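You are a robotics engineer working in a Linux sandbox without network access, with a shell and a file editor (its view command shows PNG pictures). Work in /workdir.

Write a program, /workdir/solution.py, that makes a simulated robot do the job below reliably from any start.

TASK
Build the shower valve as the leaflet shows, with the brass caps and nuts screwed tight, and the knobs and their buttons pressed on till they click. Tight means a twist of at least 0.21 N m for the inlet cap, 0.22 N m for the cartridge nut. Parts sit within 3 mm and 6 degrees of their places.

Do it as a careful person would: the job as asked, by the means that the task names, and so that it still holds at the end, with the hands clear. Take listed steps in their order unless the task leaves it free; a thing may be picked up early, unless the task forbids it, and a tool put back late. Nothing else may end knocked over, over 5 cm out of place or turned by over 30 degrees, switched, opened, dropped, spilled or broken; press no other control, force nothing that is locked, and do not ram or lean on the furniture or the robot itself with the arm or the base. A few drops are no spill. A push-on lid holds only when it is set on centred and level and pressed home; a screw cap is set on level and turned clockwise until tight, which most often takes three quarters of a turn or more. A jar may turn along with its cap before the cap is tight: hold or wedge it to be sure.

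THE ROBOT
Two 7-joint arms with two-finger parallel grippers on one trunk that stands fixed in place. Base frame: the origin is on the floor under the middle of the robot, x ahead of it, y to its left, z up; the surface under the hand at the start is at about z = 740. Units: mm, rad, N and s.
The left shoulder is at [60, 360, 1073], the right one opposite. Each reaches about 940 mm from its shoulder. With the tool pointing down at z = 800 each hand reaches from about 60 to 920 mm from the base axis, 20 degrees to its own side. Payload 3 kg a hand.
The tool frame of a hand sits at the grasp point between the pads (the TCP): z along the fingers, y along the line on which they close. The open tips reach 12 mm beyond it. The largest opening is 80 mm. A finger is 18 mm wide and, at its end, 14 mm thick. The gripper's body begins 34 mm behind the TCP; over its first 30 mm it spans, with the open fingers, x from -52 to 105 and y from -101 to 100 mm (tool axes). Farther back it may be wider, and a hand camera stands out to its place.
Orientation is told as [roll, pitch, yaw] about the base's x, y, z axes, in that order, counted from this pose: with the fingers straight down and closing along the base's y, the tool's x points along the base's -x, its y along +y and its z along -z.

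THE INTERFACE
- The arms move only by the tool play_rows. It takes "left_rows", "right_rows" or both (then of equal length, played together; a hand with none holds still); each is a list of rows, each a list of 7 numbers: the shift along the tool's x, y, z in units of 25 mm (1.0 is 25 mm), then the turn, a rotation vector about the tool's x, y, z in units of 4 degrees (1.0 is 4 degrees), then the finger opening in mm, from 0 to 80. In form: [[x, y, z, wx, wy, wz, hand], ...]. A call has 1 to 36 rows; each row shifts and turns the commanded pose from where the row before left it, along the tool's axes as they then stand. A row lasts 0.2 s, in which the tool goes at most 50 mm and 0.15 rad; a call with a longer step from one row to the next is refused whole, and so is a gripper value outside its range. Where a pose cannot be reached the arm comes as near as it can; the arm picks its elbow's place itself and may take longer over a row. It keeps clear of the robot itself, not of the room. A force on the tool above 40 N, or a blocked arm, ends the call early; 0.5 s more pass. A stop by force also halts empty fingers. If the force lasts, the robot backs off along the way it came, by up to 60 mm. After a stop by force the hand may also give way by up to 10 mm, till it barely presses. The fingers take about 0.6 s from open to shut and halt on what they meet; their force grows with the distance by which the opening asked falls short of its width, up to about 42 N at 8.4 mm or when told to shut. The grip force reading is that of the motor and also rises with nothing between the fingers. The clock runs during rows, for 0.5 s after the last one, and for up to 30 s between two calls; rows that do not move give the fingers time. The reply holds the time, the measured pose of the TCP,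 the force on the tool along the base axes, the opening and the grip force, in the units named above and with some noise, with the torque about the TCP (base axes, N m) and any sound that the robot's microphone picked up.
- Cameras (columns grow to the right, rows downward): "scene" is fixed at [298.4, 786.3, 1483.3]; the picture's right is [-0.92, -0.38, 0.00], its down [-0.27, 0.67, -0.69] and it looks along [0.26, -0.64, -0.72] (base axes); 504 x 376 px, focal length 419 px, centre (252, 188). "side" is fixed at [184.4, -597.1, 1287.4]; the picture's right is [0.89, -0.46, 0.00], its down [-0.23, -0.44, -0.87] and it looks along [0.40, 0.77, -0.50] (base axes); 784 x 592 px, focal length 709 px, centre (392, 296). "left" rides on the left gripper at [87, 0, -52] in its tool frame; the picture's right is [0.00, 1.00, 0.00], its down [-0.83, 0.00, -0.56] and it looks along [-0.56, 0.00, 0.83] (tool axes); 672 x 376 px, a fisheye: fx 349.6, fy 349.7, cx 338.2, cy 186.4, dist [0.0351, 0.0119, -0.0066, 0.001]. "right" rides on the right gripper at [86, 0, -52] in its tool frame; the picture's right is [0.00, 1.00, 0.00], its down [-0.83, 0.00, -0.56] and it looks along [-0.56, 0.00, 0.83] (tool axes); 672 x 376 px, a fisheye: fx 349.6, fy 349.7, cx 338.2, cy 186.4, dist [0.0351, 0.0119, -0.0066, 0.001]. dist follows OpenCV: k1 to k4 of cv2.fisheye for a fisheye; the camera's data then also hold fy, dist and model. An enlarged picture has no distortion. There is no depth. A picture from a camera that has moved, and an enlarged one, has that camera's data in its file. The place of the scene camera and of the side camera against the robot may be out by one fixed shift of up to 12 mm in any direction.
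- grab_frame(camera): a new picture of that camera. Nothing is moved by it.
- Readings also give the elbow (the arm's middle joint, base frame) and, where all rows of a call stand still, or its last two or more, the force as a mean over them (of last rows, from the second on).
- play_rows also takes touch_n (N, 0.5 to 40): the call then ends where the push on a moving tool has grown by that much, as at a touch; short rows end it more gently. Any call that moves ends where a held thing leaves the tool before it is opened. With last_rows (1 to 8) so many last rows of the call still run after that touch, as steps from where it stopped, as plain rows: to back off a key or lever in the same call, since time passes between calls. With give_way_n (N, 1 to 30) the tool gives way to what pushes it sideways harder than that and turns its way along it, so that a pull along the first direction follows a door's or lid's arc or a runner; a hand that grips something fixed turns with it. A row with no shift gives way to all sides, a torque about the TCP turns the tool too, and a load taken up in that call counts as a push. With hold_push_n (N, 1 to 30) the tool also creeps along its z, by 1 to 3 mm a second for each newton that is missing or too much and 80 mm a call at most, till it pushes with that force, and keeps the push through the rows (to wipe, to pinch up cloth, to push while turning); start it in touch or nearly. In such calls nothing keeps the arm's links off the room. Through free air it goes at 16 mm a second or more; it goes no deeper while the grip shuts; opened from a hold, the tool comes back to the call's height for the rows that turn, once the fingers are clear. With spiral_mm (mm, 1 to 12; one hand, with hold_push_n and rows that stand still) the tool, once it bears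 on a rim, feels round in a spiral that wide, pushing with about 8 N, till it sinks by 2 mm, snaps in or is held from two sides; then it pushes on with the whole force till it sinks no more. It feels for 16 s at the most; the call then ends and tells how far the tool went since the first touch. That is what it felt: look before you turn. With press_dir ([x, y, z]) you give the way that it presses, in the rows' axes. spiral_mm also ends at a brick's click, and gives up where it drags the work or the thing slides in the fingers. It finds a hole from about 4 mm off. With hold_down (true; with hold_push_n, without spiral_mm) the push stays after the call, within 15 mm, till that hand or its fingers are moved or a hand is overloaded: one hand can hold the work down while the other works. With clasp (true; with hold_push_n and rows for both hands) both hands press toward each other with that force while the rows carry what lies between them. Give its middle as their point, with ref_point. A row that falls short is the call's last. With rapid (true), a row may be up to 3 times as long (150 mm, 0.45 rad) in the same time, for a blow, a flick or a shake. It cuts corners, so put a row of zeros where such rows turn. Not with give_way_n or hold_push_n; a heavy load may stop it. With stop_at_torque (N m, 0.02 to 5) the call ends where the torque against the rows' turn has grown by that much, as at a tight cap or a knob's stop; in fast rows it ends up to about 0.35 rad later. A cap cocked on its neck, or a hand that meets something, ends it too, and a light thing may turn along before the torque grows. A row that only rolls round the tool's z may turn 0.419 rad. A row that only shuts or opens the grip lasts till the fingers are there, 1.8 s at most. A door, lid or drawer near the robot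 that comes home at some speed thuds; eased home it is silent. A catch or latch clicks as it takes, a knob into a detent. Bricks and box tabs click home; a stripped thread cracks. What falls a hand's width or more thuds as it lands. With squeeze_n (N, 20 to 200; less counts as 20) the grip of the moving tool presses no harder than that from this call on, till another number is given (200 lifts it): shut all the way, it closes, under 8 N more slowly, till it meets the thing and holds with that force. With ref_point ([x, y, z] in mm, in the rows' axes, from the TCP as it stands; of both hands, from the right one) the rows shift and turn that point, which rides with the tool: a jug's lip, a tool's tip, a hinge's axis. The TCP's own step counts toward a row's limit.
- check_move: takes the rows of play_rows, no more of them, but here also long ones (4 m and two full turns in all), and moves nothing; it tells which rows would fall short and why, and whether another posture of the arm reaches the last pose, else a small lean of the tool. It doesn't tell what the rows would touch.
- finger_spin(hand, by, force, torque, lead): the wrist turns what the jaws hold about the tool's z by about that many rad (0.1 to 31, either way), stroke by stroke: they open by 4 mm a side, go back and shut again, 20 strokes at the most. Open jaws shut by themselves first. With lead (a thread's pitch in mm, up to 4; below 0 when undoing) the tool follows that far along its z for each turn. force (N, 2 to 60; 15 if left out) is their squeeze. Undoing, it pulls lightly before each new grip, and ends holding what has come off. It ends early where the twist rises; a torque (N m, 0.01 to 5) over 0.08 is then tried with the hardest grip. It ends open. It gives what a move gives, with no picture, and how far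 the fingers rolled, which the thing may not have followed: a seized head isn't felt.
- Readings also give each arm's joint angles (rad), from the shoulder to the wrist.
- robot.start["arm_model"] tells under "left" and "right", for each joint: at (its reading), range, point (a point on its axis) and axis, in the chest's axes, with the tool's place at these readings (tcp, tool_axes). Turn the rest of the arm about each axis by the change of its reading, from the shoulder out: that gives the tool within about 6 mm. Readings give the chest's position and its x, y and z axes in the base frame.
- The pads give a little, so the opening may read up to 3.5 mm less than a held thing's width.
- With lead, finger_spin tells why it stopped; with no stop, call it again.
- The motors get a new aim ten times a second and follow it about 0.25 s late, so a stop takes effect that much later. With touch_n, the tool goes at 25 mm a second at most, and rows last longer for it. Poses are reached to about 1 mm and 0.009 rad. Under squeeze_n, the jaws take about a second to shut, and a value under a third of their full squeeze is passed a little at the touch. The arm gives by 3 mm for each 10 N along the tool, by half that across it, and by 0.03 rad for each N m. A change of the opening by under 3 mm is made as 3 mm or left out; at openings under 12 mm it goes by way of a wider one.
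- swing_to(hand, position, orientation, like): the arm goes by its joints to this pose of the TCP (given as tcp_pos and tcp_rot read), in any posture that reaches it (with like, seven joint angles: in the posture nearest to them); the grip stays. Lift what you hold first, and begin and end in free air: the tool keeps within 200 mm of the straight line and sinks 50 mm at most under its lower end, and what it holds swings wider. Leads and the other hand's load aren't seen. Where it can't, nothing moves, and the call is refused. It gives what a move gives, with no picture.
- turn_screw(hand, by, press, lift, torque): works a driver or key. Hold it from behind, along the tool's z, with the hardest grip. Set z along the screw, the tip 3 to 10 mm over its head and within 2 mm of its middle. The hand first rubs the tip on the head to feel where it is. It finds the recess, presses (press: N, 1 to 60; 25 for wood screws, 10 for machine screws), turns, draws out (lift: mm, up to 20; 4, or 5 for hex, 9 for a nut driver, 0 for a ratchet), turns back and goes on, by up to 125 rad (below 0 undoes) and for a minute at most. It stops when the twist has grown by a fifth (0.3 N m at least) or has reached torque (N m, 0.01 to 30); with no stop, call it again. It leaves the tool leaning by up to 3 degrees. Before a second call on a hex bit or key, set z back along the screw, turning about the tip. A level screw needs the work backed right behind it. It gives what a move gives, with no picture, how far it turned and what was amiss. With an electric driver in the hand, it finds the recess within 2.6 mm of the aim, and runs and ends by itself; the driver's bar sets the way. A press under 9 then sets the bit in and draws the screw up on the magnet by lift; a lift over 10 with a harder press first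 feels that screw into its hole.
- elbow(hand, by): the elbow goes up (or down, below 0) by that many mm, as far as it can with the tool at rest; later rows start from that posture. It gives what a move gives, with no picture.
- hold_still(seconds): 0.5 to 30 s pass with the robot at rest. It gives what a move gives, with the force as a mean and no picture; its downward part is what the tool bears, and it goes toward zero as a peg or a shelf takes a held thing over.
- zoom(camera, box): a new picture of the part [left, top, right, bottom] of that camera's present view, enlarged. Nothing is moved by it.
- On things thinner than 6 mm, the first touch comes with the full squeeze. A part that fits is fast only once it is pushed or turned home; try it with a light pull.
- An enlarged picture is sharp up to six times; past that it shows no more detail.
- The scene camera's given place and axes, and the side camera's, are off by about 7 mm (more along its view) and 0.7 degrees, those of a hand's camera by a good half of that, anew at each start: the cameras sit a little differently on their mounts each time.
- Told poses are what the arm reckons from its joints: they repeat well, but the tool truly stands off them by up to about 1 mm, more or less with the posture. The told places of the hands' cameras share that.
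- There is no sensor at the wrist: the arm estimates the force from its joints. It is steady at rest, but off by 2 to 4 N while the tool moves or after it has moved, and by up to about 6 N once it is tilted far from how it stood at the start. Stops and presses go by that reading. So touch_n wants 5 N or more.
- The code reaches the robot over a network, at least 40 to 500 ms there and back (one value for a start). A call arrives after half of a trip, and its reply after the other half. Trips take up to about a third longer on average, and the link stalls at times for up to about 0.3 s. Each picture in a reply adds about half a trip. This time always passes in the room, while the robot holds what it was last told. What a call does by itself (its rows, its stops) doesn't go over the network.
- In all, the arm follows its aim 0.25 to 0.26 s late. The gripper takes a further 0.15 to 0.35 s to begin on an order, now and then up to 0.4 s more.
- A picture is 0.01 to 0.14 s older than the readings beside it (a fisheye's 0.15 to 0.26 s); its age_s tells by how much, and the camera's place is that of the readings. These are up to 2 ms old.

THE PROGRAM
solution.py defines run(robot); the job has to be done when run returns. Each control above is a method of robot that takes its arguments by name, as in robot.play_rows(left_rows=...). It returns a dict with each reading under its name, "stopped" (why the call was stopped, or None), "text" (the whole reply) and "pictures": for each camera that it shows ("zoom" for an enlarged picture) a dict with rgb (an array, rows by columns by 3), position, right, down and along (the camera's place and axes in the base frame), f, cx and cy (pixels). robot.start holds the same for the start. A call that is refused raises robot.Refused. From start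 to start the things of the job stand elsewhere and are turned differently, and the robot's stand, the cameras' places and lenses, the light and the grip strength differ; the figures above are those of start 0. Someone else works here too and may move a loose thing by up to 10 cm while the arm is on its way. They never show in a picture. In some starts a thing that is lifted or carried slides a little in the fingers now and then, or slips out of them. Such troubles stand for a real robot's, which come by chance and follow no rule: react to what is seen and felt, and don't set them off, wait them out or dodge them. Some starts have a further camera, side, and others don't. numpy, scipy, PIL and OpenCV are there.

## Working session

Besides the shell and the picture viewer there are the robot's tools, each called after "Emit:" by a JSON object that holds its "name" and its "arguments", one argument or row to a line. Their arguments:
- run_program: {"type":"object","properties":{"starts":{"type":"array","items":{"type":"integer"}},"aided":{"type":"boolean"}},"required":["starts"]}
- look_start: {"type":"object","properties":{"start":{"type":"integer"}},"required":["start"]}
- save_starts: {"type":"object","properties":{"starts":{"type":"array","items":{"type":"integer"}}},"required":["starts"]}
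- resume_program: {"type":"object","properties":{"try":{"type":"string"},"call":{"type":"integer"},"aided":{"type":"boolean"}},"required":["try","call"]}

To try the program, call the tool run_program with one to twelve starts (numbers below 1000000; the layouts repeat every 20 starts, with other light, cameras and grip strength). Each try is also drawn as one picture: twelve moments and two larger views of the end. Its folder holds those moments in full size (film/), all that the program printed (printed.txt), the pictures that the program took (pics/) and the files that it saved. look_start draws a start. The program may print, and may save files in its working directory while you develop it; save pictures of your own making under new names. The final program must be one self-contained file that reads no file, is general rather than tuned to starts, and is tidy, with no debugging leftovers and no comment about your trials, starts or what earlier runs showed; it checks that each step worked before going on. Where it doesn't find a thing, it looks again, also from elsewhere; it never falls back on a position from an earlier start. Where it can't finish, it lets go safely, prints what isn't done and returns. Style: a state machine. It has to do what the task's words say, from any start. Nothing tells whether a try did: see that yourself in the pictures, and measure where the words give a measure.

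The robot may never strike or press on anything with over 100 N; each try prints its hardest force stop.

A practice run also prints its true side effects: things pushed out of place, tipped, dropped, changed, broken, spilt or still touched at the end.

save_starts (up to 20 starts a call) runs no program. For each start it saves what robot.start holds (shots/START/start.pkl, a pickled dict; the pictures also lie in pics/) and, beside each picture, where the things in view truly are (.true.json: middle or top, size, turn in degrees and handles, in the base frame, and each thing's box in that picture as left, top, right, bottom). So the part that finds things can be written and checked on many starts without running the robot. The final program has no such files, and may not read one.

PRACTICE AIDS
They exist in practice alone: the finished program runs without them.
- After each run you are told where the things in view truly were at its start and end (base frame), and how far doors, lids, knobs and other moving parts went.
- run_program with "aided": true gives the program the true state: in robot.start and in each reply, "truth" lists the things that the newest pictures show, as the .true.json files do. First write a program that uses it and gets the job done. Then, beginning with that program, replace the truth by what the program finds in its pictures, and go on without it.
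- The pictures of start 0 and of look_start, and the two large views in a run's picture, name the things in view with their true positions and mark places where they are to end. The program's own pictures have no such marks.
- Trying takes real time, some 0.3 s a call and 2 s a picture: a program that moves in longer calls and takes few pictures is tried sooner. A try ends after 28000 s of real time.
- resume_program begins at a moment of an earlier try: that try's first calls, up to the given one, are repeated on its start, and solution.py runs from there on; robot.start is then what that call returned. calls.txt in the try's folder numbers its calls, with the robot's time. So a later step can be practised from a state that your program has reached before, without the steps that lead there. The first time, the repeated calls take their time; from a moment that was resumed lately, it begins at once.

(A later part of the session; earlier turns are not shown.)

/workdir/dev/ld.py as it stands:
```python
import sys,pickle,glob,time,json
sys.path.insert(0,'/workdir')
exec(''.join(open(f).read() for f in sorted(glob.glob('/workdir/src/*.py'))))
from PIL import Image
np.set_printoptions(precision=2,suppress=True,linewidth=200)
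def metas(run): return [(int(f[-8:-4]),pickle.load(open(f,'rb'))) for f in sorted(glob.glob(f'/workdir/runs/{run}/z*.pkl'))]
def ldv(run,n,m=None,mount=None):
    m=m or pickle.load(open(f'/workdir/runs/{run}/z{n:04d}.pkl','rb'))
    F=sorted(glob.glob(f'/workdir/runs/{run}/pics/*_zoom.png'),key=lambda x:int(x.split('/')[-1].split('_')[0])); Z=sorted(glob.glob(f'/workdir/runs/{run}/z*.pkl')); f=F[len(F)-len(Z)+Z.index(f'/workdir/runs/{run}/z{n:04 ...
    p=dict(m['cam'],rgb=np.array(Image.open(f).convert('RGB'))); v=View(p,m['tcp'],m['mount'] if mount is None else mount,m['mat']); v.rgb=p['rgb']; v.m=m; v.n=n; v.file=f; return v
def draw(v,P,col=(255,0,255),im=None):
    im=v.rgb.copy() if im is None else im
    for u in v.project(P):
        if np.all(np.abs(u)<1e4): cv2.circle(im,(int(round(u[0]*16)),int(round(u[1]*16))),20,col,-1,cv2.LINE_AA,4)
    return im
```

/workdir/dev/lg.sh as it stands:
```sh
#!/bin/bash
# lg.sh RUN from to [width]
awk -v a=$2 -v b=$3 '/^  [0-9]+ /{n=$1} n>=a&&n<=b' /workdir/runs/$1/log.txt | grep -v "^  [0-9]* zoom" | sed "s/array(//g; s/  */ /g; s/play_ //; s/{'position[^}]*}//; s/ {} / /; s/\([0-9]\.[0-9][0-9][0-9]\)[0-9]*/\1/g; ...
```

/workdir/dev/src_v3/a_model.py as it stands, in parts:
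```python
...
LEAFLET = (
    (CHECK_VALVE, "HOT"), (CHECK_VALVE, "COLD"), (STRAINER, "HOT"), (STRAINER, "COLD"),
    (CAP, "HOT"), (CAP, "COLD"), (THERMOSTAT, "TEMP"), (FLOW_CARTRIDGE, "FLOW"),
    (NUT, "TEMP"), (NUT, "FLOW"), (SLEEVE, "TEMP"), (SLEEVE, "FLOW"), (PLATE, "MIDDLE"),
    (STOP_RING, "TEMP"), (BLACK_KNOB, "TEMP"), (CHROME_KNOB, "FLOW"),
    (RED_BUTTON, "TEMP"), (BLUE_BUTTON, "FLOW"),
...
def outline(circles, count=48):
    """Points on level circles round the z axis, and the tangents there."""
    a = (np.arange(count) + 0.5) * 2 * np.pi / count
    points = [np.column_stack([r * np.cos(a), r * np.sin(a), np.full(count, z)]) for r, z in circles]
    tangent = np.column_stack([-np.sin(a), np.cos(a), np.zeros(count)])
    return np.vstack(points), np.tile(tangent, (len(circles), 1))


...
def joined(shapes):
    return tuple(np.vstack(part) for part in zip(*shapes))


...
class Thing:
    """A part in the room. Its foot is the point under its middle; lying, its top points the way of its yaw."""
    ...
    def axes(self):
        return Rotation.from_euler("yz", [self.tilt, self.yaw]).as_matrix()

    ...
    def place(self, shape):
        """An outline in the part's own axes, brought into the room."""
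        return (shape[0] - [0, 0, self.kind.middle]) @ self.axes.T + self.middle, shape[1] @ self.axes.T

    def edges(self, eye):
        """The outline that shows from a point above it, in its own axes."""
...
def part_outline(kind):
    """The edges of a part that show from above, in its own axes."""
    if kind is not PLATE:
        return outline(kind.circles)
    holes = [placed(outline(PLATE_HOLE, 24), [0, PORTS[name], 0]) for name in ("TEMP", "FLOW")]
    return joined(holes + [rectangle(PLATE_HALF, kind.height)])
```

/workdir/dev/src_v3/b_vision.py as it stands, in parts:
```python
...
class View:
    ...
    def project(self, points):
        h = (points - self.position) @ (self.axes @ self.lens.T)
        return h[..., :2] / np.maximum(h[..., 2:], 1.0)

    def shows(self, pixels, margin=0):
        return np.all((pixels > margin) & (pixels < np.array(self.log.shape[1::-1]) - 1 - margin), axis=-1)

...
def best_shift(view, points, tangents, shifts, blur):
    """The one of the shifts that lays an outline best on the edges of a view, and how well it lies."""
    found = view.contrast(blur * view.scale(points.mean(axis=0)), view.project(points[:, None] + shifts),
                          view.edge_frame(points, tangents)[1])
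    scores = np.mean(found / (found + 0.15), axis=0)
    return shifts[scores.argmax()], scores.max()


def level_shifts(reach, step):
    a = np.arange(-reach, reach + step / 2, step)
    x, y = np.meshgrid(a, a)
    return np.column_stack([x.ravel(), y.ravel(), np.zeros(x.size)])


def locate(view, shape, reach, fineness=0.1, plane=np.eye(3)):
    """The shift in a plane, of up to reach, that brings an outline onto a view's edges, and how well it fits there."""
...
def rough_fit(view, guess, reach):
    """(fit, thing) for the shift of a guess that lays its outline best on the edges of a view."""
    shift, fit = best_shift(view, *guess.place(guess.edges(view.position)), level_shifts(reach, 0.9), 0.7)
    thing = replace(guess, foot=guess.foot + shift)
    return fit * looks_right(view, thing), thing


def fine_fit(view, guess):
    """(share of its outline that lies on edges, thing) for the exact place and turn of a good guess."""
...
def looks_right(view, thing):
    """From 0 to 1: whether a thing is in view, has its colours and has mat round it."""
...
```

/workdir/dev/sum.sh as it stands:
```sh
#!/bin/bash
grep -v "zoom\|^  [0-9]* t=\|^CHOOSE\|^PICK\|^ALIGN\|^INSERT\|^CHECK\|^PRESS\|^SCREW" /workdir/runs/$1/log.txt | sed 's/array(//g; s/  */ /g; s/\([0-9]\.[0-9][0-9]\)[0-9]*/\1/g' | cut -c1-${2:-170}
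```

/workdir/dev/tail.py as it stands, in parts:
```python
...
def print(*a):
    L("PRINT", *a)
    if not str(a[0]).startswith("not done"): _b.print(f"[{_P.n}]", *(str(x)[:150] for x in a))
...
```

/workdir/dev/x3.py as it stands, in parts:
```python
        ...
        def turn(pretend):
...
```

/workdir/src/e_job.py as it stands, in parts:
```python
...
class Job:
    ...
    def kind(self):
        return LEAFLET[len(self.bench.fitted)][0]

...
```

View /workdir/dev/o.png

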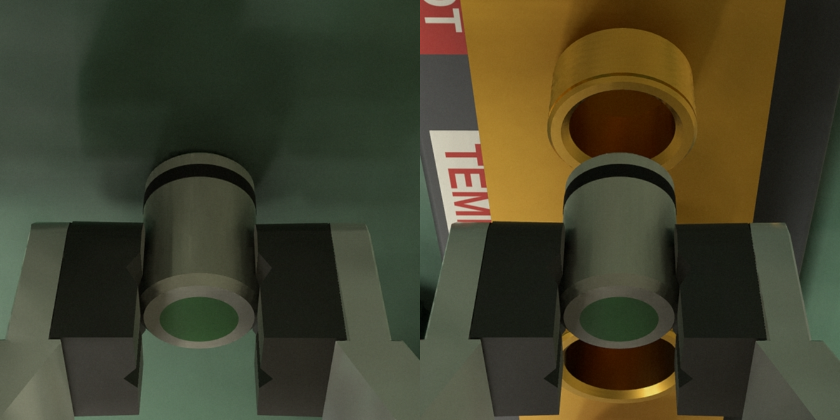

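```bash
cd /workdir/dev && cat > h2.py <<'E'
from ld import *
K={k.name:k for k,_ in LEAFLET}
def pairs(run):
    M=metas(run)
    for (n1,m1),(n2,m2) in zip(M,M[1:]):
        if m1['state']=='pick' and m2['state']=='carry': yield ldv(run,n1,m1),ldv(run,n2,m2)
def shape(v1,v,full):
    k,foot,yaw,tilt=v1.m['thing']; t=Thing(K[k],foot,yaw,tilt); turn=v.m['axes']@v1.m['axes'].T
    sh=part_outline(t.kind)
    if full and t.kind.rims:
        p,tg=outline(t.kind.rims,32); x,y,_=t.axes.T@(v1.position-t.middle); f=p@[x,y,0]>0.6*np.hypot(x,y)*np.hypot(*p[:,:2].T); sh=joined([sh,(p[f],tg[f])])
    p,tg=t.place(sh); p,tg=(p-v1.tcp)@turn.T+v.tcp,tg@turn.T; s=v.shows(v.project(p),3); return p[s],tg[s]
if __name__=='__main__':
  for full in (0,1):
    R=[]
    for run in sys.argv[1:]:
        for a,b in pairs(run):
            s1,f1=locate(a,shape(a,a,full),1.5,plane=a.axes); c=a.axes.T@s1
            p,t=shape(a,b,full); p=p+b.axes@c
            f0=locate(b,(p,t),0.4,plane=b.axes)[1]; s2,f2=locate(b,(p,t),6,plane=b.axes)
            fake=[locate(b,(p+d*b.m['axes'][:,2],t),0.4,plane=b.axes)[1]/f1 for d in (-1.5,-2.5,-4,-6)]
            R.append((f0/f1,f0/f2,f1,(b.axes.T@s2)[1],max(fake),a.m['thing'][0],run,b.n,fake))
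    R.sort(key=lambda r:r[0]); print('full',full,len(R))
    for r in R[:7]: print('  r %.2f r2 %.2f f1 %.2f best %.1f fake %.2f'%r[:5],*r[5:8])
    print('  wrong best',[(r[5][:8],round(r[1],2)) for r in R if abs(r[3])>0.8][:8])
    for k in K: 
        X=[r for r in R if r[5]==k]; print('  %-12s minr %.2f fake'%(k[:12],np.sort([r[0] for r in X])[:2].max()),np.median([r[8] for r in X],axis=0),np.max([r[8] for r in X],axis=0))
E
python3 h2.py 038_start8 038_start40 038_start41 041_start44 041_start45 041_start46 041_start47
```

```text
full 0 127
  r 0.33 r2 0.37 f1 0.62 best -1.6 fake 0.48 gauze strainer 038_start8 178
  r 0.75 r2 1.00 f1 0.67 best -0.0 fake 0.42 gauze strainer 038_start40 197
  r 0.77 r2 1.00 f1 0.74 best -0.0 fake 0.26 chrome sleeve 041_start45 821
  r 0.77 r2 1.00 f1 0.70 best 0.1 fake 0.47 trim plate 041_start45 859
  r 0.79 r2 1.00 f1 0.75 best -0.1 fake 0.46 trim plate 038_start8 640
  r 0.81 r2 1.00 f1 0.68 best -0.2 fake 0.45 trim plate 041_start47 560
  r 0.82 r2 1.00 f1 0.70 best -0.1 fake 0.49 trim plate 038_start40 625
  wrong best [('gauze st', np.float64(0.37)), ('thermost', np.float64(1.23)), ('check va', np.float64(1.26)), ('check va', np.float64(1.25)), ('check va', np.float64(1.2)), ('check va', np.float64(1.25)), ('check va', np.float64(1.23)), ('check va', np.float64(1.29))]
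  check valve  minr 0.94 fake [0.61 0.53 0.53 0.75] [0.66 0.57 0.65 0.81]
  gauze strain minr 0.75 fake [0.54 0.54 0.54 0.45] [0.63 0.69 0.6  0.73]
  inlet cap    minr 0.94 fake [0.38 0.32 0.27 0.23] [0.46 0.4  0.33 0.3 ]
  thermostat c minr 0.95 fake [0.73 0.67 0.61 0.58] [0.85 0.8  0.72 0.7 ]
  flow cartrid minr 0.93 fake [0.74 0.69 0.62 0.6 ] [0.78 0.72 0.66 0.67]
  cartridge nu minr 0.88 fake [0.29 0.23 0.25 0.29] [0.33 0.35 0.39 0.35]
  chrome sleev minr 0.83 fake [0.23 0.27 0.2  0.14] [0.28 0.35 0.26 0.19]
  trim plate   minr 0.79 fake [0.47 0.35 0.27 0.22] [0.5  0.39 0.28 0.25]
  stop ring    minr 0.96 fake [0.34 0.34 0.3  0.37] [0.36 0.37 0.34 0.39]
  black knob   minr 0.98 fake [0.44 0.35 0.26 0.27] [0.46 0.37 0.33 0.3 ]
  chrome knob  minr 0.95 fake [0.37 0.26 0.21 0.29] [0.39 0.27 0.26 0.36]
  red knob but minr 0.89 fake [0.48 0.51 0.45 0.43] [0.49 0.56 0.49 0.49]
  blue knob bu minr 0.98 fake [0.42 0.4  0.38 0.37] [0.44 0.49 0.41 0.42]
full 1 127
  r 0.32 r2 0.36 f1 0.65 best -1.5 fake 0.45 gauze strainer 038_start8 178
  r 0.77 r2 1.00 f1 0.70 best 0.1 fake 0.47 trim plate 041_start45 859
  r 0.79 r2 1.00 f1 0.75 best -0.1 fake 0.46 trim plate 038_start8 640
  r 0.79 r2 0.99 f1 0.68 best -0.0 fake 0.30 chrome sleeve 041_start45 821
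  r 0.81 r2 1.00 f1 0.68 best -0.2 fake 0.45 trim plate 041_start47 560
  r 0.81 r2 1.00 f1 0.67 best -0.0 fake 0.45 gauze strainer 038_start40 197
  r 0.82 r2 1.00 f1 0.70 best -0.1 fake 0.49 trim plate 038_start40 625
  wrong best [('gauze st', np.float64(0.36)), ('flow car', np.float64(1.18))]
  check valve  minr 0.92 fake [0.6  0.57 0.48 0.6 ] [0.68 0.6  0.56 0.66]
  gauze strain minr 0.81 fake [0.44 0.54 0.5  0.39] [0.5  0.62 0.58 0.57]
  inlet cap    minr 0.95 fake [0.37 0.35 0.32 0.22] [0.47 0.41 0.37 0.3 ]
  thermostat c minr 0.94 fake [0.79 0.72 0.69 0.69] [0.89 0.8  0.77 0.75]
  flow cartrid minr 0.94 fake [0.77 0.71 0.68 0.7 ] [0.84 0.74 0.72 0.77]
  cartridge nu minr 0.86 fake [0.33 0.25 0.28 0.29] [0.37 0.36 0.41 0.36]
  chrome sleev minr 0.85 fake [0.28 0.33 0.25 0.2 ] [0.33 0.4  0.33 0.29]
  trim plate   minr 0.79 fake [0.47 0.35 0.27 0.22] [0.5  0.39 0.28 0.25]
  stop ring    minr 0.93 fake [0.35 0.34 0.29 0.37] [0.37 0.36 0.33 0.39]
  black knob   minr 0.97 fake [0.42 0.35 0.27 0.27] [0.44 0.37 0.32 0.31]
  chrome knob  minr 0.95 fake [0.35 0.27 0.22 0.29] [0.37 0.29 0.24 0.33]
  red knob but minr 0.93 fake [0.5  0.51 0.46 0.46] [0.51 0.53 0.48 0.51]
  blue knob bu minr 0.98 fake [0.43 0.44 0.4  0.42] [0.48 0.49 0.43 0.47]
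```

```bash
cd /workdir/dev && cat > h3.py <<'E'
from h2 import *
S=level_shifts(6,0.2); S=S[np.abs(S[:,0])<1.1]
for blur in (0.12,0.2):
    R=[]
    for run in sys.argv[1:]:
        for a,b in pairs(run):
            o=[]
            for v in (a,b):
                p,t=shape(a,v,0); s,f=best_shift(v,p,t,S@v.axes.T,blur); y=s@v.axes[:,1]
                far=S[np.abs(S[:,1]-y)>1]; o+=[y,f,best_shift(v,p,t,far@v.axes.T,blur)[1]/f]
            R.append((*o,a.m['thing'][0],run,b.n))
    print(blur,'diff',[(r[6][:8],round(r[0],1),round(r[3],1)) for r in R if abs(r[0]-r[3])>0.5],'min fit %.2f'%min(min(r[1],r[4]) for r in R))
    print('  rivals',[(r[6][:8],round(float(max(r[2],r[5])),2)) for r in sorted(R,key=lambda r:-max(r[2],r[5]))[:8]])
E
python3 h3.py 038_start8 038_start40 038_start41 041_start44 041_start45 041_start46 041_start47; cd ..; dev/lg.sh 041_start44 126 133 190; dev/lg.sh 041_start44 169 215 190 | grep -v "^ [0-9]* [lr] n=[0-9]* p=.*,10[56][0-9]\.[0-9]\]" | cut -c1-250
```

```text
0.12 diff [('gauze st', np.float64(0.0), np.float64(-1.6)), ('flow car', np.float64(0.0), np.float64(0.6))] min fit 0.45
  rivals [('thermost', 0.89), ('flow car', 0.87), ('thermost', 0.85), ('flow car', 0.85), ('thermost', 0.84), ('check va', 0.84), ('flow car', 0.84), ('check va', 0.83)]
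0.2 diff [('gauze st', np.float64(0.2), np.float64(-1.6))] min fit 0.51
  rivals [('check va', 0.89), ('flow car', 0.88), ('thermost', 0.88), ('check va', 0.87), ('flow car', 0.87), ('thermost', 0.87), ('check va', 0.86), ('flow car', 0.86)]
 match [-0.14 0.05 0. ] 0.924
PICK 0 call 126
 127 l n=8 p=[408.6,226.6,893.8] r=[-0.002,0.0,-1.573] F=[-0.1,0.2,1.2] Tz=-0.01 w=29.9 g=0.2 q=[0.5,-0.2,-0.2,2.8,-0.1,0.5,-1.2] 
 recognise check valve ([409.47,268.13,740. ]),np.float64(-0.0),0.0) truth-found ([ 0.53,-0.13,-0.5 ]),0,-117.0,[740.0,761.0])
 129 l n=3 p=[408.9,268.2,833.7] r=[-0.002,-0.002,-1.573] F=[-1.5,-1.1,-0.3] Tz=-0.19 w=29.9 g=0.0 q=[0.5,0.0,-0.2,2.8,0.0,0.3,-1.3] 
 130 l n=18 {touch_n: 7.0} p=[408.9,268.2,763.2] r=[-0.002,0.0,-1.573] F=[-0.6,-0.2,1.2] Tz=0.03 w=29.9 g=0.1 q=[0.4,0.3,-0.0,2.8,0.2,0.1,-1.5] 
 131 l n=1 {squeeze_n: 200} p=[408.9,268.2,763.2] r=[-0.002,0.0,-1.573] F=[-0.5,-0.2,1.3] Tz=0.03 w=0.0 g=25.4 q=[0.4,0.3,-0.0,2.8,0.2,0.1,-1.5] 
 132 l n=1 p=[408.9,268.2,763.2] r=[-0.002,0.0,-1.573] F=[-0.4,-0.2,1.3] Tz=0.03 w=29.9 g=0.0 q=[0.4,0.3,-0.0,2.8,0.2,0.1,-1.5] 
PRINT PICK: the fingers did not find the check valve
RECOVER 0 call 132
 133 l n=7 p=[408.1,268.1,915.2] r=[-0.002,0.0,-1.573] F=[-0.5,-0.7,-0.7] Tz=-0.01 w=29.9 g=0.0 q=[0.5,-0.3,-0.2,2.8,-0.1,0.6,-1.2] 
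CHOOSE 0 call 133
SEARCH 0 call 133
 169 swing r n=0  p=[431.6,147.8,914.8] r=[0.004,-0.002,1.571] F=[-0.4,-1.4,0.5] Tz=-0.08 w=0.0 g=25.1 q=[0.9,0.4,0.0,1.9,-0.0,0.8,-0.6] 
PRINT fitted: check valve on HOT
CHOOSE 1 call 169
 check valve right [ 629.6 -128.8 740. ] yaw 1.57 pitch 0.00 gap 40 cpu 0.4
SIGHT 1 call 170
 171 r n=8 p=[430.1,-6.5,923.0] r=[0.004,-0.002,1.569] F=[-0.6,0.9,0.3] Tz=-0.11 w=80.1 g=0.0 q=[0.8,0.1,-0.0,2.3,0.0,0.7,-0.8] 
 match [0.03 0.33 0. ] 0.888
PICK 1 call 172
 173 r n=9 p=[629.8,-87.0,893.1] r=[0.004,0.0,1.571] F=[-0.9,0.0,0.7] Tz=0.13 w=29.6 g=0.1 q=[0.6,0.5,-0.1,1.9,0.1,0.8,-1.2] 
 recognise check valve ([ 629.32,-128.76,740. ]),np.float64(-0.0),0.0) truth-found ([-0.32,-0.24,-0.5 ]),0,-160.0,[740.0,761.0])
 175 r n=3 p=[629.6,-128.8,832.7] r=[0.004,0.0,1.569] F=[1.2,-1.1,0.2] Tz=0.05 w=29.6 g=0.0 q=[0.5,0.5,-0.1,2.0,0.1,0.6,-1.3] 
 176 r n=18 {touch_n: 7.0} p=[629.4,-128.8,824.2] r=[-0.004,-0.002,1.569] F=[-0.5,-1.1,0.7] Tz=-0.03 w=29.6 g=0.1 q=[0.5,0.6,-0.1,2.0,0.1,0.6,-1.2] row 4 (right hand): TOUCH 
PRINT PICK: the hand met something on its way to the check valve
RECOVER 1 call 176
 177 r n=4 p=[629.3,-129.4,914.4] r=[0.002,0.0,1.569] F=[-0.6,-1.2,-0.8] Tz=-0.06 w=29.6 g=0.0 q=[0.5,0.4,-0.1,2.0,0.1,0.8,-1.2] 
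 178 swing r n=0  p=[629.6,-129.0,914.8] r=[0.002,0.0,1.569] F=[-0.3,-0.8,0.3] Tz=0.03 w=29.6 g=0.0 q=[0.4,0.4,-0.0,2.0,0.0,0.8,-1.2] 
CHOOSE 1 call 178
SEARCH 1 call 178
 loose [(trim plat,[566.,249.])),(cartridge,[292.,-69.])),(red knob ,[336.,21.])),(inlet cap,[ 448.,-233.])),(chrome sl,[ 370.,-338.])),(gauze str,[265.,11.])),(gauze str,[ 315.,-169.])),(th
CHOOSE 1 call 190
 check valve right [ 629. -128.8 740. ] yaw 0.79 pitch 0.00 gap 40 cpu 0.4
PICK 1 call 191
 192 r n=11 p=[658.6,-99.6,894.0] r=[-0.004,0.0,0.785] F=[-0.6,-0.4,2.2] Tz=0.08 w=29.6 g=0.1 q=[0.4,0.5,0.0,1.8,-0.0,0.8,-0.4] 
 recognise check valve ([ 629.39,-128.93,740. ]),np.float64(0.0),0.0) truth-found ([-0.39,-0.07,-0.5 ]),0,-160.0,[740.0,761.0])
 194 r n=3 p=[629.0,-129.2,833.3] r=[-0.004,0.0,0.785] F=[-0.7,-1.3,1.5] Tz=-0.03 w=29.6 g=0.0 q=[0.4,0.5,0.0,2.0,-0.0,0.6,-0.4] 
 195 r n=18 {touch_n: 7.0} p=[628.9,-128.5,769.0] r=[-0.004,0.0,0.785] F=[-0.6,0.7,2.4] Tz=-0.14 w=29.6 g=0.0 q=[0.4,0.7,0.0,1.9,-0.0,0.5,-0.4] row 18 (right hand): TOUCH 
PRINT PICK: the hand met something on its way to the check valve
RECOVER 1 call 195
 196 r n=6 p=[629.6,-128.5,915.8] r=[-0.004,0.0,0.785] F=[-0.4,-1.1,-0.4] Tz=-0.03 w=29.6 g=0.1 q=[0.3,0.4,0.0,2.0,-0.0,0.8,-0.4] 
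 197 swing r n=0  p=[629.7,-128.4,915.5] r=[-0.004,0.0,0.785] F=[-0.5,-1.2,-0.3] Tz=-0.02 w=29.6 g=0.1 q=[0.3,0.4,0.0,2.0,-0.0,0.8,-0.4] 
CHOOSE 1 call 197
SEARCH 1 call 197
 loose [(trim plat,[566.,249.])),(cartridge,[292.,-69.])),(red knob ,[336.,21.])),(inlet cap,[ 448.,-233.])),(chrome sl,[ 370.,-338.])),(gauze str,[265.,11.])),(gauze str,[ 315.,-169.])),(th
CHOOSE 1 call 209
 check valve right [ 629. -129. 740.] yaw 2.36 pitch 0.00 gap 31 cpu 0.5
PICK 1 call 210
 211 r n=23 p=[599.8,-99.2,894.0] r=[0.0,0.004,2.351] F=[0.3,-0.5,-0.4] Tz=-0.01 w=29.6 g=0.1 q=[0.3,0.4,0.2,2.0,-0.1,0.7,-1.8] 
 recognise check valve ([ 629.3 ,-128.62,740. ]),np.float64(-0.0),0.0) truth-found ([-0.3 ,-0.38,-0.5 ]),0,-160.0,[740.0,761.0])
 213 r n=3 p=[629.5,-128.2,834.4] r=[0.002,0.002,2.358] F=[-0.1,0.7,0.6] Tz=0.02 w=29.6 g=0.0 q=[0.2,0.5,0.1,2.0,-0.1,0.6,-1.9] 
 214 r n=18 {touch_n: 7.0} p=[629.3,-128.4,763.2] r=[0.0,0.002,2.358] F=[-0.8,-1.1,1.4] Tz=0.02 w=29.6 g=0.1 q=[0.3,0.7,0.1,1.9,-0.2,0.5,-1.9] 
 215 r n=1 {squeeze_n: 200} p=[629.4,-128.5,763.2] r=[0.0,0.002,2.358] F=[-0.6,-0.5,1.6] Tz=0.03 w=14.8 g=31.8 q=[0.3,0.7,0.1,1.9,-0.1,0.5,-1.9] 
```

```bash
cd /workdir; grep -n "above 40\|force on the tool\|40 N\|row [0-9]* ([a-z]* hand): [^T]" runs/041_start44/log.txt | grep -v torque | cut -c1-330; dev/lg.sh 041_start45 453 467 170; dev/sum.sh 041_start45 140 | sed -n '/is not where/,/fitted: flow/p' | grep -v "^ loose\|^SIGHT\|match"
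```

```text
143:  161 t=209.8 play_ r n=4 {'hold_push_n': 10, 'spiral_mm': 3} p=[430.1, 146.4, 804.3] r=[0.004, -0.002, 1.571] F=[0.1, 0.1, 1.5] Tz=-0.03 w=14.6 g=31.9 q=[0.9, 0.6, -0.0, 1.9, 0.0, 0.6, -0.6] row 4 (right hand): it sank and bears again, or is held from two sides ['the right tool went since the first touch: [-1.2, -1.4, -9.1]
221:  220 t=287.4 play_ r n=4 {'hold_push_n': 10, 'spiral_mm': 3} p=[429.6, -48.9, 804.2] r=[0.002, 0.0, 1.571] F=[-0.2, -0.4, 1.4] Tz=0.05 w=14.6 g=31.9 q=[0.7, 0.3, -0.0, 2.4, 0.0, 0.4, -0.9] row 4 (right hand): it sank and bears again, or is held from two sides ['the right tool went since the first touch: [-0.9, -1.3, -9.0]']
397:  361 t=515.7 play_ l n=11 {'touch_n': 7.0} p=[430.3, 148.1, 822.3] r=[0.0, -0.003, -1.316] F=[-3.2, 0.4, 3.5] Tz=0.21 w=10.0 g=0.1 q=[-0.0, 0.2, 0.5, 2.6, -0.3, 0.3, -0.6] row 9 (left hand): the force on the tool passed its limit at 40 N (the readings are from after the stop) 
 held flow cartridge -4.307 truth-exp ([-0.36,-0.12,10. ]),0,-122.0,[740.0,804.0])
CARRY 7 call 453
 454 l n=26 p=[529.6,114.6,842.1] r=[-0.002,-0.002,-1.571] F=[-2.2,0.4,-0.5] Tz=0.02 w=16.8 g=32.2 q=[0.7,0.3,-0.2,2.3,0.2,0.5,-1.2] 
 held flow cartridge 0.092 truth-exp ([ 0.44,-0.32,10.6 ]),0,-122.0,[802.0,866.0])
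PRINT CARRY: the flow cartridge has slid in the fingers
RECOVER 7 call 455
SET_ASIDE 7 call 455
 457 l n=14 p=[413.8,36.3,796.3] r=[-0.005,-0.002,-1.951] F=[-1.9,-0.5,1.0] Tz=-0.25 w=16.8 g=31.2 q=[0.9,0.4,-0.1,2.4,0.1,0.3,-1.3] 
 458 l n=12 {touch_n: 7.0} p=[414.1,35.7,780.5] r=[-0.005,-0.002,-1.951] F=[-2.2,1.3,0.4] Tz=0.01 w=16.8 g=32.1 q=[0.9,0.4,-0.1,2.4,0.1,0.3,-1.3] row 11 (left hand): TOUC
 459 l n=1 p=[413.3,36.5,780.5] r=[-0.005,-0.002,-1.951] F=[-1.6,0.5,0.3] Tz=-0.03 w=35.8 g=0.0 q=[0.9,0.4,-0.1,2.4,0.1,0.3,-1.3] 
 460 l n=6 p=[413.9,36.6,915.3] r=[-0.004,-0.002,-1.949] F=[-1.3,0.0,0.3] Tz=-0.16 w=35.8 g=0.0 q=[0.9,0.1,-0.1,2.5,0.0,0.6,-1.2] 
 461 swing l n=0  p=[413.8,36.5,914.7] r=[-0.005,-0.002,-1.951] F=[-1.6,-0.2,0.4] Tz=-0.12 w=35.8 g=0.1 q=[0.9,0.1,-0.1,2.5,0.0,0.6,-1.2] 
CHOOSE 7 call 461
 flow cartridge left [414. 36. 740.] yaw -2.21 pitch 0.00 gap 32 cpu 0.6
SIGHT 7 call 462
 463 l n=8 p=[530.0,72.2,914.7] r=[-0.004,0.002,-1.571] F=[-1.3,0.8,0.5] Tz=0.0 w=79.5 g=0.1 q=[0.8,0.2,-0.2,2.2,0.1,0.7,-1.1] 
 match [-0.1 -0.18 0. ] 0.934
PICK 7 call 464
 465 l n=9 p=[388.7,3.0,905.2] r=[0.002,-0.003,-2.211] F=[-1.9,1.1,-1.1] Tz=-0.01 w=32.0 g=0.0 q=[0.9,0.1,-0.0,2.4,0.0,0.6,-1.4] 
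 recognise flow cartridge None truth-found ([ 0.,0.,10.]),0,-144.0,[740.0,804.0])
PRINT PICK: the flow cartridge is not where it was
RECOVER 7 call 466
 467 l n=1 p=[389.4,2.2,915.2] r=[0.002,-0.003,-2.211] F=[-2.6,0.9,-1.1] Tz=-0.04 w=32.0 g=0.2 q=[0.9,0.1,-0.0,2.4,0.0,0.6,-1.4] 
CHOOSE 7 call 467
SEARCH 7 call 467
PRINT PICK: the flow cartridge is not where it was
RECOVER 7 call 466
SEARCH 7 call 467
SEARCH 7 call 479
SEARCH 7 call 557
 flow cartridge left [414. 36. 740.] yaw -0.79 pitch 0.00 gap 20 cpu 0.6
 recognise flow cartridge ([413.98, 35.7 , 740. ]), np.float64(-0.0), 0.0) truth-found ([ 0.02, 0.3 , 10. ]), 0, -144.0, [740.0, 804.0])
 held flow cartridge 0.09 truth-exp ([-0.04, 0.3 , 10. ]), 0, -144.0, [740.0, 804.0])
CARRY 7 call 647
 held flow cartridge 0.15 truth-exp ([-0.1 , -0.12, 10.3 ]), 0, 171.0, [802.0, 866.0])
PRINT fitted: flow cartridge on FLOW
```

```bash
cd /workdir; dev/lg.sh 041_start44 352 364 240; cd dev; cat > h4.py <<'E'
from ld import *
K={k.name:k for k,_ in LEAFLET}
v=ldv(sys.argv[1],int(sys.argv[2])); k,foot,yaw,tilt=v.m['thing']; e=Thing(K[k],foot,yaw,tilt)
for reach in (8,27):
    f,g=rough_fit(v,e,reach); s,t=fine_fit(v,g); print(reach,'rough %.2f'%f,g.foot-foot,'fine %.2f'%s,t.foot-foot,'looks %.2f'%looks_right(v,t),'| direct %.2f'%fine_fit(v,e)[0],'%.2f'%looks_right(v,e))
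Image.fromarray(np.hstack([v.rgb,draw(v,e.place(e.edges(v.position))[0])])).resize((1000,500)).save('o.png')
E
python3 h4.py 041_start45 466
```

```text
 352 l n=2 p=[430.3,148.5,804.5] r=[-0.002,-0.005,-1.302] F=[-0.8,-0.6,0.7] Tz=0.06 w=40.0 g=0.0 q=[0.0,0.3,0.4,2.6,-0.4,0.3,-0.5] 
 353 l n=1 p=[430.3,148.9,804.4] r=[-0.002,-0.003,-1.309] F=[-0.8,-0.6,0.8] Tz=0.06 w=40.0 g=0.0 q=[0.0,0.3,0.4,2.6,-0.4,0.3,-0.5] 
 354 l n=1 p=[429.6,148.6,805.4] r=[-0.002,-0.004,-1.3] F=[-0.9,-0.2,0.5] Tz=0.02 w=33.0 g=0.1 q=[0.0,0.3,0.4,2.6,-0.4,0.3,-0.5] 
 355 l n=1 {squeeze_n: 200} p=[429.6,148.6,805.4] r=[-0.002,-0.004,-1.3] F=[-1.7,0.5,2.7] Tz=0.0 w=29.8 g=32.2 q=[0.0,0.3,0.4,2.6,-0.4,0.3,-0.5] 
 356 l n=10 {stop_at_torque: 0.25} p=[429.7,148.6,805.4] r=[0.0,-0.003,-1.326] F=[0.6,-0.4,0.3] Tz=-0.13 w=29.8 g=31.6 q=[0.0,0.3,0.4,2.6,-0.4,0.3,-0.5] row 3 (left hand): the torque grew by the amount asked 
CHECK 4 call 356
 357 l n=1 p=[429.6,148.6,805.4] r=[0.0,-0.003,-1.316] F=[0.0,-0.1,0.3] Tz=-0.04 w=39.8 g=0.1 q=[0.0,0.3,0.4,2.6,-0.4,0.3,-0.5] 
 358 l n=2 p=[429.7,149.1,834.5] r=[-0.002,-0.003,-1.316] F=[-1.0,-0.7,-0.1] Tz=-0.01 w=39.8 g=0.1 q=[-0.0,0.2,0.5,2.6,-0.2,0.4,-0.6] 
 359 l n=1 p=[430.0,147.8,834.4] r=[0.0,-0.003,-1.316] F=[-1.4,-0.6,-0.1] Tz=-0.02 w=39.8 g=0.1 q=[-0.0,0.2,0.5,2.6,-0.2,0.4,-0.6] 
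 360 l n=1 p=[430.0,147.7,834.4] r=[0.0,-0.003,-1.316] F=[-1.4,-0.7,0.0] Tz=-0.02 w=0.0 g=24.9 q=[-0.0,0.2,0.5,2.6,-0.2,0.4,-0.6] 
 361 l n=11 {touch_n: 7.0} p=[430.3,148.1,822.3] r=[0.0,-0.003,-1.316] F=[-3.2,0.4,3.5] Tz=0.21 w=10.0 g=0.1 q=[-0.0,0.2,0.5,2.6,-0.3,0.3,-0.6] row 9 (left hand): the force on the tool passed its limit at 40 N (the readings are from after t
 362 l n=4 p=[429.8,147.8,915.5] r=[0.0,-0.005,-1.316] F=[-0.5,-1.1,0.0] Tz=0.0 w=0.0 g=0.0 q=[-0.1,-0.1,0.6,2.6,0.1,0.6,-0.9] 
 363 swing l n=0  p=[430.7,148.0,915.0] r=[0.0,-0.003,-1.316] F=[0.3,-1.2,-0.6] Tz=0.14 w=0.0 g=0.3 q=[0.5,-0.1,0.0,2.6,0.0,0.6,-0.8] 
PRINT fitted: inlet cap on HOT
CHOOSE 5 call 363
 364 l n=15 p=[369.2,530.3,1050.1] r=[0.0,0.005,0.002] F=[0.8,-1.9,0.0] Tz=0.01 w=0.0 g=0.0 q=[-0.2,-0.6,-0.3,2.7,-0.2,1.1,-0.3] 
 inlet cap right [ 447.6 -233. 740. ] yaw 3.40 pitch 0.00 gap 39 cpu 0.5
SIGHT 5 call 365
8 rough 0.06 [4.6 5.5 0. ] fine 0.05 [4.46 5.51 0.  ] looks 0.11 | direct 0.87 1.00
27 rough 0.07 [4.5 5.4 0. ] fine 0.05 [4.46 5.52 0.  ] looks 0.10 | direct 0.87 1.00
```

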